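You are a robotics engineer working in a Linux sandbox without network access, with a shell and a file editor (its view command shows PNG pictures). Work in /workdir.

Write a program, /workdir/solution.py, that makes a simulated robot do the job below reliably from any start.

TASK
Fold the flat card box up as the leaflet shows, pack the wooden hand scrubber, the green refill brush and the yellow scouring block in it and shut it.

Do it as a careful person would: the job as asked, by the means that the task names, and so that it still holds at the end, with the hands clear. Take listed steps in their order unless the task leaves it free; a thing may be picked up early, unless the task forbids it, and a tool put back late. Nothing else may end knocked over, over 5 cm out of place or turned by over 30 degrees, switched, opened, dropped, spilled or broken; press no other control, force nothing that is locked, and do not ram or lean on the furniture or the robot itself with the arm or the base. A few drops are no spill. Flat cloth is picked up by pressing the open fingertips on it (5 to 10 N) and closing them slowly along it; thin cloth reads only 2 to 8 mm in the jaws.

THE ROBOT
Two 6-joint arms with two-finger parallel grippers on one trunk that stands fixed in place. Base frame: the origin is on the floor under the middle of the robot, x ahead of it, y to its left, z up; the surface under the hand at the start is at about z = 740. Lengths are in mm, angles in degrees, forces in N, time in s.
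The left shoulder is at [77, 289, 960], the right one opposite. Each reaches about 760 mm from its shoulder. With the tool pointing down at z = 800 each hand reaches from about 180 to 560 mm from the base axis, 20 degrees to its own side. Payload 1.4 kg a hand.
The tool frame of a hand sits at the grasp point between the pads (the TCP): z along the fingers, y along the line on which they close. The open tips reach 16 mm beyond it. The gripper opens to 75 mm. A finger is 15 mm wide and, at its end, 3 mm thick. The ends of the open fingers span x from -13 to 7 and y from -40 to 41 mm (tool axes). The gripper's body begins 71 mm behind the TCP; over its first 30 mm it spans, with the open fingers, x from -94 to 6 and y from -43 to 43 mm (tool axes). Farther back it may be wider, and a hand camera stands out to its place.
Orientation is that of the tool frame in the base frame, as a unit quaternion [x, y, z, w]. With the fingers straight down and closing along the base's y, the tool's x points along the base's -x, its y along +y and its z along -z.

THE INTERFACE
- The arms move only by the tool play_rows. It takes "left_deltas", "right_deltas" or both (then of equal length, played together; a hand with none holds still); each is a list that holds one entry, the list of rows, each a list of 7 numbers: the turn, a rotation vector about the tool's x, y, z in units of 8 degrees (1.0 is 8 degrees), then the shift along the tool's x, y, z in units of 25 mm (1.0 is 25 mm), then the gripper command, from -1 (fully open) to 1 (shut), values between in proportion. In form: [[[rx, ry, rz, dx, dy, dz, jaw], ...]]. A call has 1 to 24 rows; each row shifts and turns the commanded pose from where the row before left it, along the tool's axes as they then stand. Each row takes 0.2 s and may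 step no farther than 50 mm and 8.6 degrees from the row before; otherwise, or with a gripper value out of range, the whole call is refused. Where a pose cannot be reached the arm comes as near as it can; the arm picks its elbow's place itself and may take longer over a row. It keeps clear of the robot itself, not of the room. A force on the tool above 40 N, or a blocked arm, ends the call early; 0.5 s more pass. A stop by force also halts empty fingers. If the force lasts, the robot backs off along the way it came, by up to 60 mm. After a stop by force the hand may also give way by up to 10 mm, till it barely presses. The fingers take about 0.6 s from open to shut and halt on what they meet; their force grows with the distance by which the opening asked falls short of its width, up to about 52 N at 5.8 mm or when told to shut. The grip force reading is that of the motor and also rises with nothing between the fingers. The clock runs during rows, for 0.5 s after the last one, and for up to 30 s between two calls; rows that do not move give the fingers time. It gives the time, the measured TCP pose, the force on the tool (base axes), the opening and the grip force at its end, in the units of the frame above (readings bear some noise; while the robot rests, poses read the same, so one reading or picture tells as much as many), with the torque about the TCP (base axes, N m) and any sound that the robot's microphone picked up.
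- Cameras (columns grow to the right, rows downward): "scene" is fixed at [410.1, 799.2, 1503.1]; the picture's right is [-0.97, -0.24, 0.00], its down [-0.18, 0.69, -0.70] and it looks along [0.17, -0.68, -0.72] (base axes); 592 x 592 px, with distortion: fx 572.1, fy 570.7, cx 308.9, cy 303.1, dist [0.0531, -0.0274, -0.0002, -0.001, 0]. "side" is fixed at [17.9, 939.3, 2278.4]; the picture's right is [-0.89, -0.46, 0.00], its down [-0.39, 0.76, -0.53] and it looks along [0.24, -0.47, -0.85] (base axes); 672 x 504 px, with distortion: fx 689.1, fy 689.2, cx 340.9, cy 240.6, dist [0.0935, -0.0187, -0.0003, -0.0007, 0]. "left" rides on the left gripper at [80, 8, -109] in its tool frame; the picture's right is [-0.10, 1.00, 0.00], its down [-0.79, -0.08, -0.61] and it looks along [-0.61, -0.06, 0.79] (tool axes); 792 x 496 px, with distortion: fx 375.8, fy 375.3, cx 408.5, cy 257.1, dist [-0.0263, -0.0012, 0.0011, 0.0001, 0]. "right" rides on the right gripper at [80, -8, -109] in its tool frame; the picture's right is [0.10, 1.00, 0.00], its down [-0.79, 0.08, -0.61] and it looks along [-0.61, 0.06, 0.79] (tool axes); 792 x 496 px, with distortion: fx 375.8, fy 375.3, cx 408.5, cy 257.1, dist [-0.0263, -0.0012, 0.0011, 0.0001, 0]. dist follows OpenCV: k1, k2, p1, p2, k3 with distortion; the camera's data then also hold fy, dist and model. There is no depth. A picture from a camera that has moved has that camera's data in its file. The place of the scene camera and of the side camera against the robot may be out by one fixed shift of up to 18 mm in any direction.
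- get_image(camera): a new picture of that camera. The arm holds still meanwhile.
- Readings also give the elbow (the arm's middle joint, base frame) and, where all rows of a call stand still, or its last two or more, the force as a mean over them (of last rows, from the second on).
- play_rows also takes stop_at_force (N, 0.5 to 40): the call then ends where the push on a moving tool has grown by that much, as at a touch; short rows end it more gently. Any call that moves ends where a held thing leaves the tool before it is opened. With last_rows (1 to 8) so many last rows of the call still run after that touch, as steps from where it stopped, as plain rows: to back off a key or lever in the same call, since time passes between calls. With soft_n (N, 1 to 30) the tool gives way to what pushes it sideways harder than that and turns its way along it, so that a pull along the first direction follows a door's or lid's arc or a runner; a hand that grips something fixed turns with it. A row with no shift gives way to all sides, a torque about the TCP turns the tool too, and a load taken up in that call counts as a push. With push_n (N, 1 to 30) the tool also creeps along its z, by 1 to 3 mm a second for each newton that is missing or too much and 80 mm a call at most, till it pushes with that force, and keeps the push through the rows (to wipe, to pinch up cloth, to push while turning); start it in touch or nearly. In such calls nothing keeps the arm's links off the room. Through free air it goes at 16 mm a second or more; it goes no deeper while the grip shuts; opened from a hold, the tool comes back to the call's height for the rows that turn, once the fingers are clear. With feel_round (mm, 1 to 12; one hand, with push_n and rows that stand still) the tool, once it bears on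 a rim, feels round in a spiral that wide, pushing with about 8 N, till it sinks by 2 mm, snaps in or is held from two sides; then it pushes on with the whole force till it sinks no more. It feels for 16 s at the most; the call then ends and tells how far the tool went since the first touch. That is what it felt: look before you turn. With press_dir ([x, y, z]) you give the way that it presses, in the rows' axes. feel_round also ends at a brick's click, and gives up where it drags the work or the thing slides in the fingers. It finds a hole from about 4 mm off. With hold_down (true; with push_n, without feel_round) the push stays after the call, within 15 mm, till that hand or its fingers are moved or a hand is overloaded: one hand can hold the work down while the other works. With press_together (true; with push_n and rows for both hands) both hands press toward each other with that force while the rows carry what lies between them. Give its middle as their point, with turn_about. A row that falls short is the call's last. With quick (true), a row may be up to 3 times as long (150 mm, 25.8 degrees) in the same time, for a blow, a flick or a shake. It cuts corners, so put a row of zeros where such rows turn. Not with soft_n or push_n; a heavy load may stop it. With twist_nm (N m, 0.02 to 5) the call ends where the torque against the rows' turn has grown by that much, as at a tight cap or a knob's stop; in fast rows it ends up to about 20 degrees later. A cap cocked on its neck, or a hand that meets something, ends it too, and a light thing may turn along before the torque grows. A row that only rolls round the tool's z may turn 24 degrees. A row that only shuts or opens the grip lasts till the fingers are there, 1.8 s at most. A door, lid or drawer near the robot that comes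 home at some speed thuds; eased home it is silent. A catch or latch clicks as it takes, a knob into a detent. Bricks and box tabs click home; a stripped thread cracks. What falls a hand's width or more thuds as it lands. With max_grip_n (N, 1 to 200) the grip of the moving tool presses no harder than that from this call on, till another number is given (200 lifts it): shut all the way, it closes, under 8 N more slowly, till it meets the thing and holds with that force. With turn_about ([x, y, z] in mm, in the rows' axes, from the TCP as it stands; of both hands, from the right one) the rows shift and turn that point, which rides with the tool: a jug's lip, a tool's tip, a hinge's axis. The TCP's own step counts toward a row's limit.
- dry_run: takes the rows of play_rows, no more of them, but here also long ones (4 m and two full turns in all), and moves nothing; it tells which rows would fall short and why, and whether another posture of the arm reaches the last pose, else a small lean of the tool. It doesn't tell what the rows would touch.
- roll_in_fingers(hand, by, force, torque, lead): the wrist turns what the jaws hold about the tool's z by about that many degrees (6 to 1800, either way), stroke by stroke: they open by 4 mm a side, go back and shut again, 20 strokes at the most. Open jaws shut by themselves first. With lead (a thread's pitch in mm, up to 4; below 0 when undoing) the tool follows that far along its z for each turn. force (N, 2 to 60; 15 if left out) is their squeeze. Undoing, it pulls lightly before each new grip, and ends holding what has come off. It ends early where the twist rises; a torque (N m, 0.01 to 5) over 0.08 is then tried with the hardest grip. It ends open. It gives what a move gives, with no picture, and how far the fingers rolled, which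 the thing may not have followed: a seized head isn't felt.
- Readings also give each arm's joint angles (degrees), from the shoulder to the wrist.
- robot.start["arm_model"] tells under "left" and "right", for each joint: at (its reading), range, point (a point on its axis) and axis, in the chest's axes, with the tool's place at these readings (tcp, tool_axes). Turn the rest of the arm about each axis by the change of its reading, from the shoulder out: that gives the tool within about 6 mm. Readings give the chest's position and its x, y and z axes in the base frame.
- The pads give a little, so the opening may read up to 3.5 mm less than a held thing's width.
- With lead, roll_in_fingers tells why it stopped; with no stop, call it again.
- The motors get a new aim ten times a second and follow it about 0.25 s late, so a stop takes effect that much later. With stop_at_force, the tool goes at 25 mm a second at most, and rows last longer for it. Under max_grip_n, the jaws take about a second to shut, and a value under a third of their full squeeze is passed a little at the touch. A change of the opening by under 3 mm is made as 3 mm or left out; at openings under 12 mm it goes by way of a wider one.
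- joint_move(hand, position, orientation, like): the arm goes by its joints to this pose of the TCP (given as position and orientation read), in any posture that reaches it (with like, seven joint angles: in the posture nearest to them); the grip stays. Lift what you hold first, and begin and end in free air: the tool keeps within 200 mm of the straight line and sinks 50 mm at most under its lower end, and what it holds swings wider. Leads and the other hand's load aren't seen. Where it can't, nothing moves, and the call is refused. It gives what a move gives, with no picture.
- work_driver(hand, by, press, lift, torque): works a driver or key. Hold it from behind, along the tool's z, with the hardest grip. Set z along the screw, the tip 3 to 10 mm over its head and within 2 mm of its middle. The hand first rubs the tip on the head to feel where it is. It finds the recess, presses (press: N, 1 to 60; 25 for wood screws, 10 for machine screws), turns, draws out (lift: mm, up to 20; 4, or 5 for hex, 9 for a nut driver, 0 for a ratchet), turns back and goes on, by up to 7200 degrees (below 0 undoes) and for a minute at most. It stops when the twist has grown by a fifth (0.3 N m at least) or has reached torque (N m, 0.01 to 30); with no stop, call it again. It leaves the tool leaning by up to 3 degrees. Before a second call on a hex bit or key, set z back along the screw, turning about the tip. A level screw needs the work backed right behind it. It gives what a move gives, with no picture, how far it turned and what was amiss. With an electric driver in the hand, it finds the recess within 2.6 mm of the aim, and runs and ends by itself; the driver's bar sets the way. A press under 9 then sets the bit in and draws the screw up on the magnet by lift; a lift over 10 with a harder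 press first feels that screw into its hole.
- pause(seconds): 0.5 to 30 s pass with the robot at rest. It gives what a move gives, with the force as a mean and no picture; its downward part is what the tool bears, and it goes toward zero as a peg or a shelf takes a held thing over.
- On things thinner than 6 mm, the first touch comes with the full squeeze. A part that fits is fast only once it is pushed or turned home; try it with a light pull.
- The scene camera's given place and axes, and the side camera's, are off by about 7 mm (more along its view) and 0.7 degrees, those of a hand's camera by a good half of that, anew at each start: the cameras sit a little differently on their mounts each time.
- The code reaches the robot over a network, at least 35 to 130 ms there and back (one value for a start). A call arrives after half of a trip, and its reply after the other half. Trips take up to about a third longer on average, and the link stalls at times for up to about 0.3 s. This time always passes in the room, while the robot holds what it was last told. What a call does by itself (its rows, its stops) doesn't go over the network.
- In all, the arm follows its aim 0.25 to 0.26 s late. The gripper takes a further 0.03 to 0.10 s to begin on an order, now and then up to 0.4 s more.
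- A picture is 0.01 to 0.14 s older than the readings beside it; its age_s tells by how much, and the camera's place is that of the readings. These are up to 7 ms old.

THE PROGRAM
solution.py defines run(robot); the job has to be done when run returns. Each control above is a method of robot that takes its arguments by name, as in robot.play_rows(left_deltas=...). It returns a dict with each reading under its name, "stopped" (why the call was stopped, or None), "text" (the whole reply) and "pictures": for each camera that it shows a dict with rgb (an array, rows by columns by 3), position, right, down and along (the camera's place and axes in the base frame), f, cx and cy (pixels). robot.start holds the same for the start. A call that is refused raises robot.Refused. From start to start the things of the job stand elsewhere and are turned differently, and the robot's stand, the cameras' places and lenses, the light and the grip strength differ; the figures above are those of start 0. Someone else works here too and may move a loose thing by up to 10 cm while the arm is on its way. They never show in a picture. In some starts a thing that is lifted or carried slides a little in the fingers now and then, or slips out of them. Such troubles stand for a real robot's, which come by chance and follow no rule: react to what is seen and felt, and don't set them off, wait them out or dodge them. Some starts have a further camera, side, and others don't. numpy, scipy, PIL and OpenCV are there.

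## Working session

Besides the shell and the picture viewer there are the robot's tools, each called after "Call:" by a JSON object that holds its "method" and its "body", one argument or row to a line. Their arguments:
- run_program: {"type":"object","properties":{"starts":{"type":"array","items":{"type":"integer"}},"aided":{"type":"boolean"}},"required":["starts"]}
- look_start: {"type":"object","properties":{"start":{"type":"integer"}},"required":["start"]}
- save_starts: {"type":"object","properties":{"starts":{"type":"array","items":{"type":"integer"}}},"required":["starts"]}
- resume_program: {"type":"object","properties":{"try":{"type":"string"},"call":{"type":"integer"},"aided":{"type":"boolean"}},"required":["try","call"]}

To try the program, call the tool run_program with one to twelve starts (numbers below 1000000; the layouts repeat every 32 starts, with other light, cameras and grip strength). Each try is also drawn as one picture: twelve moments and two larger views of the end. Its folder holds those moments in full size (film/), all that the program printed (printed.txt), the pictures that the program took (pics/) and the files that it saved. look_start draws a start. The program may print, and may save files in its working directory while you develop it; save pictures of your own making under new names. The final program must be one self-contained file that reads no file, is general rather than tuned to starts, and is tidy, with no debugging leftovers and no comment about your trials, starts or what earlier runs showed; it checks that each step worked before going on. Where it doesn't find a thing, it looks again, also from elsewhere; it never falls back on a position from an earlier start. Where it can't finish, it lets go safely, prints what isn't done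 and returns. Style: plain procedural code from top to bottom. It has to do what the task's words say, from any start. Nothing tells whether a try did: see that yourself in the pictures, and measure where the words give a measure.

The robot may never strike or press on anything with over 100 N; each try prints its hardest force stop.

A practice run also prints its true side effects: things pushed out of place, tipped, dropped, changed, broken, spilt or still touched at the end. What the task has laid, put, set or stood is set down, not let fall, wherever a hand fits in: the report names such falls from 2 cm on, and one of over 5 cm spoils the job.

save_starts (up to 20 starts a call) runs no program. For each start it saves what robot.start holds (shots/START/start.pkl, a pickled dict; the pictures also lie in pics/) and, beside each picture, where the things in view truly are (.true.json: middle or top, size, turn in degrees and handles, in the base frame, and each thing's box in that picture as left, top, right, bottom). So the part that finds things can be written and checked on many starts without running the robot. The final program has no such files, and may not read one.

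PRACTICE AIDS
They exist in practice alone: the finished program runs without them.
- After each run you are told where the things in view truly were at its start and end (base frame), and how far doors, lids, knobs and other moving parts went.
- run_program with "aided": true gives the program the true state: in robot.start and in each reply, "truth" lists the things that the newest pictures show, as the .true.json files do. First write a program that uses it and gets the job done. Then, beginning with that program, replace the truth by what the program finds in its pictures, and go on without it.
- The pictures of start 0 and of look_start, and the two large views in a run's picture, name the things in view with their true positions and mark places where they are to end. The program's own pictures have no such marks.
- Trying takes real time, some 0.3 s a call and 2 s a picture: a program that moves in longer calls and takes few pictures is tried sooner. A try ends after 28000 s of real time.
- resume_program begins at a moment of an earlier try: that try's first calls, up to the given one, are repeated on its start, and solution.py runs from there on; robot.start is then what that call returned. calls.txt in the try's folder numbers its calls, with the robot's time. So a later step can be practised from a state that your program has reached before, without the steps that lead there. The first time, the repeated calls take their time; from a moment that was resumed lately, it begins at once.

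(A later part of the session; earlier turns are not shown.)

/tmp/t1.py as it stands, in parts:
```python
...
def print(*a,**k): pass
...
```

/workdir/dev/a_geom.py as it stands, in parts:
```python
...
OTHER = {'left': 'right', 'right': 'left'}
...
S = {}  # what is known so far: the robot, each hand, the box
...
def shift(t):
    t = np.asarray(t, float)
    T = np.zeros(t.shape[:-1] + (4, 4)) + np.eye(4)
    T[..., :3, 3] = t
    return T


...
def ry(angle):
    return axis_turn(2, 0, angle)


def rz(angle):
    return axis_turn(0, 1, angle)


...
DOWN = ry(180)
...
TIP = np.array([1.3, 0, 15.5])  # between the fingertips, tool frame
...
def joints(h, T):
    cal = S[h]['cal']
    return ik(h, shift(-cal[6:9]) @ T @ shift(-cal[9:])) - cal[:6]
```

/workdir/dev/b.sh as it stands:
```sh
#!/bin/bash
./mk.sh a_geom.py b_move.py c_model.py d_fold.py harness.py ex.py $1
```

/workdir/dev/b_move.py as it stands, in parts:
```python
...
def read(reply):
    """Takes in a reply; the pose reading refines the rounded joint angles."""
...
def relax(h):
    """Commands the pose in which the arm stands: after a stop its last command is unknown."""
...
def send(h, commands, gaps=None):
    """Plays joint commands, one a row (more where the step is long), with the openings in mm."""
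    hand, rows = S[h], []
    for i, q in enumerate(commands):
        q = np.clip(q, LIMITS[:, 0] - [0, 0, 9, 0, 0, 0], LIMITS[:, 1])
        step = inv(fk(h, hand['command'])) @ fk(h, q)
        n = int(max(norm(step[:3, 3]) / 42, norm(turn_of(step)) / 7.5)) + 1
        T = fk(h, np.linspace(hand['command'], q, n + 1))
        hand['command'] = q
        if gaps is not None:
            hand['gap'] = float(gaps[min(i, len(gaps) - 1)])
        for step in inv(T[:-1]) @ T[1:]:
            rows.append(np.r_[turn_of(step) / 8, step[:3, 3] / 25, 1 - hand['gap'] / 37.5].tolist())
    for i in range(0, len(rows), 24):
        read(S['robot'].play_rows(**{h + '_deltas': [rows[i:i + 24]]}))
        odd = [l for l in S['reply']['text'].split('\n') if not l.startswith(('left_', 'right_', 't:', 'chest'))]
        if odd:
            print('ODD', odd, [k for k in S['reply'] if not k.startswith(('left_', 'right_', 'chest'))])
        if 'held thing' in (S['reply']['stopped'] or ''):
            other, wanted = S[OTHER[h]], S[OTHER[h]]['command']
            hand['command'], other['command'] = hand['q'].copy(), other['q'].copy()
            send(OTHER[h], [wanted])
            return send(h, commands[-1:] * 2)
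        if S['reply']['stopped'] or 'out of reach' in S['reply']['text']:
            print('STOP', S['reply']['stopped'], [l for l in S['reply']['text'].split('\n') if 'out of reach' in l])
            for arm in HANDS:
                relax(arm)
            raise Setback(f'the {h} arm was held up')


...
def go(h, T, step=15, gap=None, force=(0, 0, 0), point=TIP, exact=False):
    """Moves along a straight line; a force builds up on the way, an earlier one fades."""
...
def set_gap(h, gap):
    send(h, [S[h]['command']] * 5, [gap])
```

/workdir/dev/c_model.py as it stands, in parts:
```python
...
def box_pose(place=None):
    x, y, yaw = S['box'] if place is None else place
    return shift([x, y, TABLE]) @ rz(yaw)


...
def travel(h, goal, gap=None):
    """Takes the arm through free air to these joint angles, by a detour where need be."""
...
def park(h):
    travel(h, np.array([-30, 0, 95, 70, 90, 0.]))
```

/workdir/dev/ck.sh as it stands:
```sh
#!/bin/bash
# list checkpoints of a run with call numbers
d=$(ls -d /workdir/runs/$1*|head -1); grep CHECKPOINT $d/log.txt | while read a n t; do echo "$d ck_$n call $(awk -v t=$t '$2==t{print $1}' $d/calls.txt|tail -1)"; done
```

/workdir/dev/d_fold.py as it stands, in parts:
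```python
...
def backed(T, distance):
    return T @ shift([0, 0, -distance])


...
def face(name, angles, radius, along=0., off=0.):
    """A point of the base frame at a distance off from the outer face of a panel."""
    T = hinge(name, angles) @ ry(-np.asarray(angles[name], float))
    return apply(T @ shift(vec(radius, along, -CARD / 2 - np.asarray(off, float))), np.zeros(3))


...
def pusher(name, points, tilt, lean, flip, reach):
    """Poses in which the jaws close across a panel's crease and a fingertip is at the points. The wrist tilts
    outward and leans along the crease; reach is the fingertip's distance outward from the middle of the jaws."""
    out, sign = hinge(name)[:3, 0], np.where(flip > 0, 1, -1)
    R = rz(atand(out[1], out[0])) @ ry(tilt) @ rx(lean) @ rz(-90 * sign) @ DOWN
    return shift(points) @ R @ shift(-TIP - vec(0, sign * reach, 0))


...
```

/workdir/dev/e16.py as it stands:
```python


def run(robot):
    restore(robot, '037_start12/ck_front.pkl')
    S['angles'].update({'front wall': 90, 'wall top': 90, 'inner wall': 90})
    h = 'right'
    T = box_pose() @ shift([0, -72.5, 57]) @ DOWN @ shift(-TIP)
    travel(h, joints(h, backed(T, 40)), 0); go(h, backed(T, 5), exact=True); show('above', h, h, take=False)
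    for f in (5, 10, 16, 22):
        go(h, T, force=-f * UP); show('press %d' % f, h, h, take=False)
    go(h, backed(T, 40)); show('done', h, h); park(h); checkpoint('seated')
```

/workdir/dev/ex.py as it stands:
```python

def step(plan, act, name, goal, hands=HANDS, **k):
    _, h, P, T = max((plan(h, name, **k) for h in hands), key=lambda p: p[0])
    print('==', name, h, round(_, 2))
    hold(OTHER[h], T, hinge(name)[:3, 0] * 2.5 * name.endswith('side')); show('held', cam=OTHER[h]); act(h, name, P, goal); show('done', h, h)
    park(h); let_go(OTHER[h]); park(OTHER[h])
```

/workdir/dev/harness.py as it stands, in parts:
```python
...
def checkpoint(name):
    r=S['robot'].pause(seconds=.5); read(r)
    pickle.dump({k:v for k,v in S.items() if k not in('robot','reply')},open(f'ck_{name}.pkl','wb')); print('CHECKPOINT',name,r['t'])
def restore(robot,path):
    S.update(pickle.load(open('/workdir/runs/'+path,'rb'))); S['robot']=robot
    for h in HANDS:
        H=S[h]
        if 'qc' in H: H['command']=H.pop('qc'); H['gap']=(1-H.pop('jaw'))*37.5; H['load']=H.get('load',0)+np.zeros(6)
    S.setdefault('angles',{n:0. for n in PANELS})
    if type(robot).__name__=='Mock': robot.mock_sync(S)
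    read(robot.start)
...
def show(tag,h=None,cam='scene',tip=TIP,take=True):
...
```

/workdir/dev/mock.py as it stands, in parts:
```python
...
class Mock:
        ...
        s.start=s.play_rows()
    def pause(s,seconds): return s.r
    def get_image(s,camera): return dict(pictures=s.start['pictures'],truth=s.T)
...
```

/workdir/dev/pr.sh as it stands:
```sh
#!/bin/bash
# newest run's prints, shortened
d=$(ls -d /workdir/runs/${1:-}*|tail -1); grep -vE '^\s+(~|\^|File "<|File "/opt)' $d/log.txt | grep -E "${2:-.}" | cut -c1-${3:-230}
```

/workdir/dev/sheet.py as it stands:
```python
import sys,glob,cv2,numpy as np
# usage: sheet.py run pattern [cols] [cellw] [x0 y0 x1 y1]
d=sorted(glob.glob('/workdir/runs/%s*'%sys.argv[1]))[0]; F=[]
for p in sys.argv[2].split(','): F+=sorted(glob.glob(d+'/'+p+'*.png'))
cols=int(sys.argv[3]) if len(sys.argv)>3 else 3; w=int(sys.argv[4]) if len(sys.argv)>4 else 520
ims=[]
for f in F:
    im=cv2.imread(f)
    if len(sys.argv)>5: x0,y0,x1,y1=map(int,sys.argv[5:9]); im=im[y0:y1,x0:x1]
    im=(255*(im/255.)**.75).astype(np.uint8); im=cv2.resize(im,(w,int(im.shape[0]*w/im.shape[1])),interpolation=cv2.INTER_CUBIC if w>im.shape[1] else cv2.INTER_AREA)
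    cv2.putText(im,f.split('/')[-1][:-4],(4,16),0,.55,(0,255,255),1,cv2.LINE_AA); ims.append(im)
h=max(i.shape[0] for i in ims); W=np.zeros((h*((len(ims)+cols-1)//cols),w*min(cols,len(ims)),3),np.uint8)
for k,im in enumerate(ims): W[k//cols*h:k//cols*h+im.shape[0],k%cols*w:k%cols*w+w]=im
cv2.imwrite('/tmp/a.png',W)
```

Call:
{"method": "resume_program", "body": {
  "try": "037_start12",
  "call": 477,
  "aided": true
}}

```text
start 12: the program ran to its end; ended at 832 s after 21 calls; force stops 0; side effects: none; picture: runs/038_start12/film.png
truly, at the start (base frame, mm): flat card box middle [370.0, 119.0, 741.0], turned -96.0 degrees; wooden hand scrubber middle [410.0, -338.0, 754.0], turned 14.0 degrees; flat card box inside top [372.0, 119.0, 743.0], turned -96.0 degrees; green refill brush middle [397.0, -254.0, 754.0], turned -170.0 degrees; yellow scouring block middle [379.0, -171.0, 754.0], turned 7.0 degrees; flat card box right front ear middle [255.0, 7.0, 741.0], turned to -0.0 degrees (shut 90.0, open 0.0); flat card box front wall middle [267.0, 130.0, 741.0], turned to -0.0 degrees (shut 90.0, open 0.0); flat card box right side middle [357.0, -3.0, 741.0], turned to 0.0 degrees (shut 90.0, open 0.0); flat card box wall top middle [237.0, 133.0, 741.0], turned to -0.0 degrees (shut 90.0, open 0.0); flat card box inner wall middle [208.0, 136.0, 741.0], turned to -0.0 degrees (shut 90.0, open 0.0); flat card box right back ear middle [459.0, -14.0, 741.0], turned to 0.0 degrees (shut 90.0, open 0.0); grey order tray middle [395.0, -254.0, 746.0], turned 10.0 degrees; flat card box left front ear middle [281.0, 252.0, 741.0], turned to -0.0 degrees (shut 90.0, open 0.0); flat card box back wall middle [473.0, 108.0, 741.0],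 turned to -0.0 degrees (shut 90.0, open 0.0); flat card box left side middle [383.0, 242.0, 741.0], turned to 0.0 degrees (shut 90.0, open 0.0); flat card box left back ear middle [485.0, 231.0, 741.0], turned to 0.0 degrees (shut 90.0, open 0.0)
truly, at the end (base frame, mm): flat card box middle [415.0, 133.0, 742.0], turned -12.0 degrees; wooden hand scrubber middle [410.0, -338.0, 754.0], turned 14.0 degrees; flat card box inside top [416.0, 135.0, 743.0], turned -12.0 degrees; green refill brush middle [397.0, -254.0, 754.0], turned -170.0 degrees; yellow scouring block middle [379.0, -171.0, 754.0], turned 7.0 degrees; flat card box left lid wing middle [347.0, 356.0, 742.0], turned to 0.0 degrees (shut 90.0, open 0.0); flat card box lid flap middle [475.0, 422.0, 742.0], turned to 0.0 degrees (shut 90.0, open 0.0); grey order tray middle [395.0, -254.0, 746.0], turned 10.0 degrees; flat card box lid middle [456.0, 330.0, 741.0], turned to 0.0 degrees (shut 90.0, open 0.0); flat card box left back ear middle [364.0, 218.0, 768.0], turned to 89.8 degrees (shut 90.0, open 0.0); tea towel middle [591.0, 582.0, 760.0], its own corners [[704.0, 507.0, 769.0], [704.0, 656.0, 745.0], [490.0, 656.0, 745.0], [482.0, 511.0, 764.0]], 25% lying open; flat card box back wall middle [436.0, 234.0, 742.0], turned to -0.0 degrees (shut 90.0, open 0.0); white towel tub middle [593.0, 580.0, 765.0], turned -90.0 degrees; flat card box left side middle [321.0, 152.0, 768.0], turned to 90.3 degrees (shut 90.0, open 0.0); flat card box right lid wing middle [567.0, 311.0, 742.0], turned to 0.4 degrees (shut 90.0, open 0.0); flat card box right back ear middle [496.0, 193.0, 768.0], turned to 86.9 degrees (shut 90.0, open 0.0)
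truly, parts that move: flat card box right front ear turns from 90 (shut) to 0 (open) degrees: -0 at the start, -0 to 97.5 on the way, 89.6 at the end; flat card box front wall turns from 90 (shut) to 0 (open) degrees: -0 at the start, -0 to 90.8 on the way, 89.7 at the end; flat card box right side turns from 90 (shut) to 0 (open) degrees: 0 at the start, 0 to 90.5 on the way, 89.7 at the end; flat card box wall top turns from 90 (shut) to 0 (open) degrees: -0 at the start, -0 to 98.2 on the way, 69.9 at the end; flat card box inner wall turns from 90 (shut) to 0 (open) degrees: -0 at the start, -2.4 to 108.8 on the way, 107.5 at the end; flat card box right back ear turns from 90 (shut) to 0 (open) degrees: 0 at the start, 0 to 87.1 on the way, 86.9 at the end; flat card box left front ear turns from 90 (shut) to 0 (open) degrees: -0 at the start, -0 to 97.2 on the way, 89.6 at the end; flat card box back wall turns from 90 (shut) to 0 (open) degrees: -0 at the start, -0.3 to 0.5 on the way, -0 at the end
```

```bash
cd /workdir/dev; ./pr.sh 038 . 300 | sed 's/LS=.*RS=[0-9]*//; s/LB=.*RB=[0-9]*//' | tail -22; ./ck.sh 038
```

```text
ODD ["right joints allow a turn about the tool's z of: [60.0, -10.0]"] ['stopped', 'text', 't', "right joints allow a turn about the tool's z of", 'truth', 'pictures']
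ODD ["right joints allow a turn about the tool's z of: [60.0, -10.0]"] ['stopped', 'text', 't', "right joints allow a turn about the tool's z of", 'truth', 'pictures']
ODD ["right joints allow a turn about the tool's z of: [60.0, -20.0]"] ['stopped', 'text', 't', "right joints allow a turn about the tool's z of", 'truth', 'pictures']
ODD ["right joints allow a turn about the tool's z of: [60.0, -20.0]"] ['stopped', 'text', 't', "right joints allow a turn about the tool's z of", 'truth', 'pictures']
ODD ["right joints allow a turn about the tool's z of: [60.0, -20.0]"] ['stopped', 'text', 't', "right joints allow a turn about the tool's z of", 'truth', 'pictures']
ODD ["right joints allow a turn about the tool's z of: [60.0, -20.0]"] ['stopped', 'text', 't', "right joints allow a turn about the tool's z of", 'truth', 'pictures']
ODD ["right joints allow a turn about the tool's z of: [60.0, -30.0]"] ['stopped', 'text', 't', "right joints allow a turn about the tool's z of", 'truth', 'pictures']
above box [415, 133, 741] -12.0 t0  LF=90 RF=90  FW=90 WT=70 IW=108 tip [ -4.2 -78.4  55.9] F [0.6 0.9 0.2]
ODD ["right joints allow a turn about the tool's z of: [60.0, -30.0]"] ['stopped', 'text', 't', "right joints allow a turn about the tool's z of", 'truth', 'pictures']
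press 5 box [415, 133, 741] -12.0 t0  LF=90 RF=90  FW=90 WT=70 IW=108 tip [ -2.2 -76.7  54.5] F [-1.5 -1.5  6.6]
ODD ["right joints allow a turn about the tool's z of: [60.0, -30.0]"] ['stopped', 'text', 't', "right joints allow a turn about the tool's z of", 'truth', 'pictures']
press 10 box [415, 133, 741] -12.0 t0  LF=90 RF=90  FW=90 WT=70 IW=108 tip [ -2.9 -75.7  55.1] F [ 0.8  0.1 12.6]
ODD ["right joints allow a turn about the tool's z of: [60.0, -30.0]"] ['stopped', 'text', 't', "right joints allow a turn about the tool's z of", 'truth', 'pictures']
press 16 box [415, 133, 742] -12.0 t0  LF=90 RF=90  FW=90 WT=70 IW=108 tip [ -1.8 -75.6  55.9] F [-3.7 -3.9 17.7]
ODD ["right joints allow a turn about the tool's z of: [60.0, -30.0]"] ['stopped', 'text', 't', "right joints allow a turn about the tool's z of", 'truth', 'pictures']
press 22 box [415, 133, 742] -12.0 t0  LF=90 RF=90  FW=90 WT=70 IW=108 tip [ -2.3 -75.4  56.7] F [-0.8 -0.7 24.8]
ODD ["right joints allow a turn about the tool's z of: [60.0, -10.0]"] ['stopped', 'text', 't', "right joints allow a turn about the tool's z of", 'truth', 'pictures']
done box [415, 133, 742] -12.0 t0  LF=90 RF=90  FW=90 WT=70 IW=108 MOVED tip [ -3.4 -77.4  91.9] F [-3.6 -5.  -0.9]
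ODD ["right joints allow a turn about the tool's z of: [120.0, -120.0]"] ['stopped', 'text', 't', "right joints allow a turn about the tool's z of", 'truth', 'pictures']
ODD ["right joints allow a turn about the tool's z of: [120.0, -120.0]"] ['stopped', 'text', 't', "right joints allow a turn about the tool's z of", 'truth', 'pictures']
CHECKPOINT seated 832.3
/workdir/runs/038_start12 ck_seated call 498
```

```bash
cd /workdir/dev; python3 - <<'E'
s=open('b_move.py').read()
s=s.replace("startswith(('left_', 'right_', 't:', 'chest'))]\n        if odd","startswith(('left', 'right', 't:', 'chest'))]\n        if odd")
s=s.replace("""            other, wanted = S[OTHER[h]], S[OTHER[h]]['command']
            hand['command'], other['command'] = hand['q'].copy(), other['q'].copy()
            send(OTHER[h], [wanted])
            return send(h, commands[-1:] * 2)
""","""            for arm in (OTHER[h], h):
                wanted, load = S[arm]['command'], S[arm]['load']
                relax(arm)
                send(arm, [wanted] * 2)
                S[arm]['load'] = load
            return
""")
open('b_move.py','w').write(s)
E
sed -i "s/^    h = 'right'/    h = 'right'; relax('left'); relax('right')/; s/-72.5, 57/-70, 58.5/" e16.py
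./b.sh e16.py; sed -i 's/    def pause(s,seconds)/    def joint_move(s,**k): return s.r\n    def pause(s,seconds)/' mock.py; python3 mock.py 12 2>&1 | cut -c1-150 | tail -1
```

```text
calls 13 rows 84
```

Call:
{"method": "resume_program", "body": {
  "try": "037_start12",
  "call": 477,
  "aided": true
}}

```text
start 12: the program ran to its end; ended at 834 s after 23 calls; force stops 0; side effects: none; picture: runs/039_start12/film.png
truly, at the start (base frame, mm): flat card box middle [370.0, 119.0, 741.0], turned -96.0 degrees; wooden hand scrubber middle [410.0, -338.0, 754.0], turned 14.0 degrees; flat card box inside top [372.0, 119.0, 743.0], turned -96.0 degrees; green refill brush middle [397.0, -254.0, 754.0], turned -170.0 degrees; yellow scouring block middle [379.0, -171.0, 754.0], turned 7.0 degrees; flat card box right front ear middle [255.0, 7.0, 741.0], turned to -0.0 degrees (shut 90.0, open 0.0); flat card box front wall middle [267.0, 130.0, 741.0], turned to -0.0 degrees (shut 90.0, open 0.0); flat card box right side middle [357.0, -3.0, 741.0], turned to 0.0 degrees (shut 90.0, open 0.0); flat card box wall top middle [237.0, 133.0, 741.0], turned to -0.0 degrees (shut 90.0, open 0.0); flat card box inner wall middle [208.0, 136.0, 741.0], turned to -0.0 degrees (shut 90.0, open 0.0); flat card box right back ear middle [459.0, -14.0, 741.0], turned to 0.0 degrees (shut 90.0, open 0.0); grey order tray middle [395.0, -254.0, 746.0], turned 10.0 degrees; flat card box left front ear middle [281.0, 252.0, 741.0], turned to -0.0 degrees (shut 90.0, open 0.0); flat card box back wall middle [473.0, 108.0, 741.0], turned to -0.0 degrees (shut 90.0, open 0.0); flat card box left side middle [383.0, 242.0, 741.0], turned to 0.0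 degrees (shut 90.0, open 0.0); flat card box left back ear middle [485.0, 231.0, 741.0], turned to 0.0 degrees (shut 90.0, open 0.0)
truly, at the end (base frame, mm): flat card box middle [413.0, 131.0, 742.0], turned -12.0 degrees; wooden hand scrubber middle [410.0, -338.0, 754.0], turned 14.0 degrees; flat card box inside top [413.0, 133.0, 743.0], turned -12.0 degrees; green refill brush middle [397.0, -254.0, 754.0], turned -170.0 degrees; yellow scouring block middle [379.0, -171.0, 754.0], turned 7.0 degrees; flat card box left lid wing middle [346.0, 355.0, 742.0], turned to 0.0 degrees (shut 90.0, open 0.0); flat card box lid flap middle [475.0, 419.0, 742.0], turned to 0.0 degrees (shut 90.0, open 0.0); grey order tray middle [395.0, -254.0, 746.0], turned 10.0 degrees; flat card box lid middle [455.0, 328.0, 741.0], turned to 0.0 degrees (shut 90.0, open 0.0); flat card box left back ear middle [363.0, 217.0, 768.0], turned to 89.8 degrees (shut 90.0, open 0.0); flat card box back wall middle [435.0, 232.0, 742.0], turned to -0.0 degrees (shut 90.0, open 0.0); tea towel middle [591.0, 582.0, 760.0], its own corners [[704.0, 507.0, 769.0], [704.0, 656.0, 745.0], [490.0, 656.0, 745.0], [482.0, 511.0, 764.0]], 25% lying open; white towel tub middle [593.0, 580.0, 765.0], turned -90.0 degrees; flat card box left side middle [319.0, 151.0, 768.0], turned to 90.3 degrees (shut 90.0, open 0.0); flat card box right lid wing middle [566.0, 308.0, 742.0], turned to 0.4 degrees (shut 90.0, open 0.0); flat card box right back ear middle [495.0, 190.0, 768.0], turned to 86.9 degrees (shut 90.0, open 0.0)
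truly, parts that move: flat card box right front ear turns from 90 (shut) to 0 (open) degrees: -0 at the start, -0 to -0 on the way, -0 at the end; flat card box front wall turns from 90 (shut) to 0 (open) degrees: -0 at the start, -0 to 89.8 on the way, 89.7 at the end; flat card box right side turns from 90 (shut) to 0 (open) degrees: 0 at the start, 0 to 89.8 on the way, 89.7 at the end; flat card box wall top turns from 90 (shut) to 0 (open) degrees: -0 at the start, -0 to 70.2 on the way, 70.1 at the end; flat card box inner wall turns from 90 (shut) to 0 (open) degrees: -0 at the start, -0 to 108.4 on the way, 107.7 at the end; flat card box right back ear turns from 90 (shut) to 0 (open) degrees: 0 at the start, 0 to 86.9 on the way, 86.9 at the end; flat card box left front ear turns from 90 (shut) to 0 (open) degrees: -0 at the start, -0 to -0 on the way, -0 at the end; flat card box back wall turns from 90 (shut) to 0 (open) degrees: -0 at the start, -0 to -0 on the way, -0 at the end
```

```bash
cd /workdir/dev; ./pr.sh 039 . 300 | sed 's/LS=.*RS=[0-9]*//; s/LB=.*RB=[0-9]*//' | tail -22; ./ck.sh 039
```

```text
above box [413, 131, 742] -12.0 t0   FW=90 WT=70 IW=108 tip [ -0.1 -67.4  67. ] F [-4.1 -6.6 -1. ]
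press 5 box [413, 131, 742] -12.0 t0   FW=90 WT=70 IW=108 tip [  0.7 -72.2  58. ] F [ 2.6  5.1 10.8]
press 10 box [413, 131, 742] -12.0 t0   FW=90 WT=70 IW=108 tip [ -1.4 -70.6  59.1] F [-3.1 -5.3 11.1]
press 16 box [413, 131, 742] -12.0 t0   FW=90 WT=70 IW=108 tip [  0.3 -70.9  59.5] F [ 0.7  1.3 21.1]
press 22 box [413, 131, 742] -12.0 t0   FW=90 WT=70 IW=108 tip [ -0.5 -70.   60.8] F [-2.1 -3.3 23.9]
done box [413, 131, 742] -12.0 t0   FW=90 WT=70 IW=108 tip [ -1.  -70.8 100.7] F [-2.7 -3.7  0.3]
CHECKPOINT seated 833.8
/workdir/runs/039_start12 ck_seated call 500
```

```bash
cd /workdir/dev; cat > e16.py <<'E'


def run(robot):
    restore(robot, '039_start12/ck_seated.pkl')
    S['angles'].update({'front wall': 90, 'wall top': 90, 'inner wall': 90})
    h = 'left'
    T = box_pose() @ shift([-52, -25, 20]) @ rz(-90) @ ry(-15) @ rz(180) @ DOWN @ shift(-TIP)
    print(joints(h, T), T[:3, 0])
    travel(h, joints(h, backed(T, 70)), 75); go(h, T, exact=True); show('inside', h, h, take=False)
    go(h, backed(T, 70)); park(h)
    h = 'right'
    T = pusher('front wall', face('front wall', S['angles'], 9, 0, -5), 0, 0, np.array(-1), 0)
    print(joints(h, T))
    travel(h, joints(h, backed(T, 70)), 30); go(h, T, exact=True); show('around', h, h, take=False)
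    for gap in (12, 9, 6, 0, 14):
        set_gap(h, gap); show('gap %d %.1f %.0fN' % (gap, S['reply'][h + '_finger_gap'], S['reply'][h + '_gripper_force']), h, h, take=False)
    set_gap(h, 30)
    go(h, backed(T, 70)); show('done', h, h); park(h); checkpoint('seated')
E
./b.sh e16.py; python3 mock.py 12 2>&1 | cut -c1-150 | grep -v box
```

```text
[ 16.6  33.8 116.5  32.2  75.1  91.1] [-0.2 -0.9  0.3]
[43.5 69.  45.1 64.5 91.1 54.6]
CHECKPOINT seated 0.0
calls 17 rows 154
```

```bash
cd /workdir/dev; sed -i 's/@ rz(-90) @ ry(-15) @ rz(180) @ DOWN/@ rz(-90) @ ry(-10) @ DOWN/; s/shift(\[-52, -25, 20\])/shift([-25, -30, 20])/' e16.py; ./b.sh e16.py; python3 mock.py 12 2>&1 | cut -c1-150 | grep -v box
```

```text
[ 32.3  38.6 101.   40.6  80.7 -73.1] [ 0.2  1.  -0.2]
[43.5 69.  45.1 64.5 91.1 54.6]
CHECKPOINT seated 0.0
calls 19 rows 169
```

Call:
{"method": "resume_program", "body": {
  "try": "039_start12",
  "call": 500,
  "aided": true
}}

```text
start 12: the program ran to its end; ended at 888 s after 34 calls; force stops 0; side effects: none; picture: runs/040_start12/film.png
truly, at the start (base frame, mm): flat card box middle [370.0, 119.0, 741.0], turned -96.0 degrees; wooden hand scrubber middle [410.0, -338.0, 754.0], turned 14.0 degrees; flat card box inside top [372.0, 119.0, 743.0], turned -96.0 degrees; green refill brush middle [397.0, -254.0, 754.0], turned -170.0 degrees; yellow scouring block middle [379.0, -171.0, 754.0], turned 7.0 degrees; flat card box right front ear middle [255.0, 7.0, 741.0], turned to -0.0 degrees (shut 90.0, open 0.0); flat card box front wall middle [267.0, 130.0, 741.0], turned to -0.0 degrees (shut 90.0, open 0.0); flat card box right side middle [357.0, -3.0, 741.0], turned to 0.0 degrees (shut 90.0, open 0.0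); flat card box wall top middle [237.0, 133.0, 741.0], turned to -0.0 degrees (shut 90.0, open 0.0); flat card box inner wall middle [208.0, 136.0, 741.0], turned to -0.0 degrees (shut 90.0, open 0.0); flat card box right back ear middle [459.0, -14.0, 741.0], turned to 0.0 degrees (shut 90.0, open 0.0); grey order tray middle [395.0, -254.0, 746.0], turned 10.0 degrees; flat card box left front ear middle [281.0, 252.0, 741.0], turned to -0.0 degrees (shut 90.0, open 0.0); flat card box back wall middle [473.0, 108.0, 741.0], turned to -0.0 degrees (shut 90.0, open 0.0); flat card box left side middle [383.0, 242.0, 741.0], turned to 0.0 degrees (shut 90.0, open 0.0); flat card box left back ear middle [485.0, 231.0, 741.0], turned to 0.0 degrees (shut 90.0, open 0.0)
truly, at the end (base frame, mm): flat card box middle [413.0, 132.0, 742.0], turned -12.0 degrees; wooden hand scrubber middle [410.0, -338.0, 754.0], turned 14.0 degrees; flat card box inside top [413.0, 134.0, 743.0], turned -12.0 degrees; green refill brush middle [397.0, -254.0, 754.0], turned -170.0 degrees; yellow scouring block middle [379.0, -171.0, 754.0], turned 7.0 degrees; flat card box left lid wing middle [346.0, 356.0, 742.0], turned to 0.0 degrees (shut 90.0, open 0.0); flat card box lid flap middle [475.0, 420.0, 742.0], turned to 0.0 degrees (shut 90.0, open 0.0); grey order tray middle [395.0, -254.0, 746.0], turned 10.0 degrees; flat card box lid middle [455.0, 329.0, 741.0], turned to 0.1 degrees (shut 90.0, open 0.0); flat card box left back ear middle [363.0, 218.0, 768.0], turned to 89.7 degrees (shut 90.0, open 0.0); flat card box back wall middle [435.0, 233.0, 742.0], turned to -0.1 degrees (shut 90.0, open 0.0); flat card box left side middle [319.0, 153.0, 768.0], turned to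 90.2 degrees (shut 90.0, open 0.0); tea towel middle [591.0, 582.0, 760.0], its own corners [[704.0, 507.0, 769.0], [704.0, 656.0, 745.0], [490.0, 656.0, 745.0], [482.0, 511.0, 764.0]], 25% lying open; flat card box right lid wing middle [566.0, 309.0, 742.0], turned to 0.4 degrees (shut 90.0, open 0.0); flat card box right back ear middle [494.0, 191.0, 768.0], turned to 86.9 degrees (shut 90.0, open 0.0); white towel tub middle [593.0, 580.0, 765.0], turned -90.0 degrees
truly, parts that move: flat card box right front ear turns from 90 (shut) to 0 (open) degrees: -0 at the start, -0 to -0 on the way, -0 at the end; flat card box front wall turns from 90 (shut) to 0 (open) degrees: -0 at the start, -0 to 90 on the way, 89.8 at the end; flat card box right side turns from 90 (shut) to 0 (open) degrees: 0 at the start, 0 to 89.8 on the way, 89.7 at the end; flat card box wall top turns from 90 (shut) to 0 (open) degrees: -0 at the start, -0 to 71 on the way, 69.7 at the end; flat card box inner wall turns from 90 (shut) to 0 (open) degrees: -0 at the start, -0 to 109.4 on the way, 108.7 at the end; flat card box right back ear turns from 90 (shut) to 0 (open) degrees: 0 at the start, 0 to 86.9 on the way, 86.9 at the end; flat card box left front ear turns from 90 (shut) to 0 (open) degrees: -0 at the start, -0 to -0 on the way, -0 at the end; flat card box back wall turns from 90 (shut) to 0 (open) degrees: -0 at the start, -0.6 to -0 on the way, -0.1 at the end
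```

```bash
cd /workdir/dev; ./pr.sh 040 . 300 | sed 's/LS=.*RS=[0-9]*//; s/LB=.*RB=[0-9]*//' | tail -22; ./ck.sh 040; python3 sheet.py 040 s00 1 1584
```

```text
[ 32.3  38.6 101.   40.6  80.7 -73.1] [ 0.2  1.  -0.2]
inside box [413, 131, 742] -12.0 t0   FW=90 WT=70 IW=108 tip [-24.9 -29.2  19.5] F [-0.1 -0.8 -2. ]
[43.5 69.  45.1 64.5 91.1 54.6]
around box [413, 131, 742] -12.0 t0   FW=90 WT=70 IW=108 tip [ -0.2 -69.2  11.1] F [ 3.4  4.6 -1.3]
gap 12 11.9 0N box [413, 132, 742] -12.0 t0   FW=90 WT=70 IW=108 tip [ -0.5 -69.3  11.4] F [ 2.1  3.1 -1.7]
gap 9 9.3 6N box [413, 133, 742] -12.0 t0   FW=90 WT=71 IW=109 tip [ -0.8 -69.5  11.6] F [1.  2.6 0.4]
gap 6 8.7 33N box [413, 133, 742] -12.0 t0   FW=90 WT=71 IW=109 tip [ -0.9 -69.3  11.5] F [ 4.6  7.2 -0.2]
gap 0 8.7 33N box [413, 133, 742] -12.0 t0   FW=90 WT=71 IW=109 tip [ -1.  -69.3  11.5] F [4.3 6.7 0.3]
gap 14 13.6 0N box [413, 132, 742] -12.0 t0   FW=90 WT=70 IW=109 tip [ -1.3 -69.6  11.4] F [-0.7 -0.9 -1.3]
done box [413, 132, 742] -12.0 t0   FW=90 WT=70 IW=109 tip [  0.3 -76.   76.1] F [-2.4 -3.  -1.6]
CHECKPOINT seated 888.4
/workdir/runs/040_start12 ck_seated call 534
```

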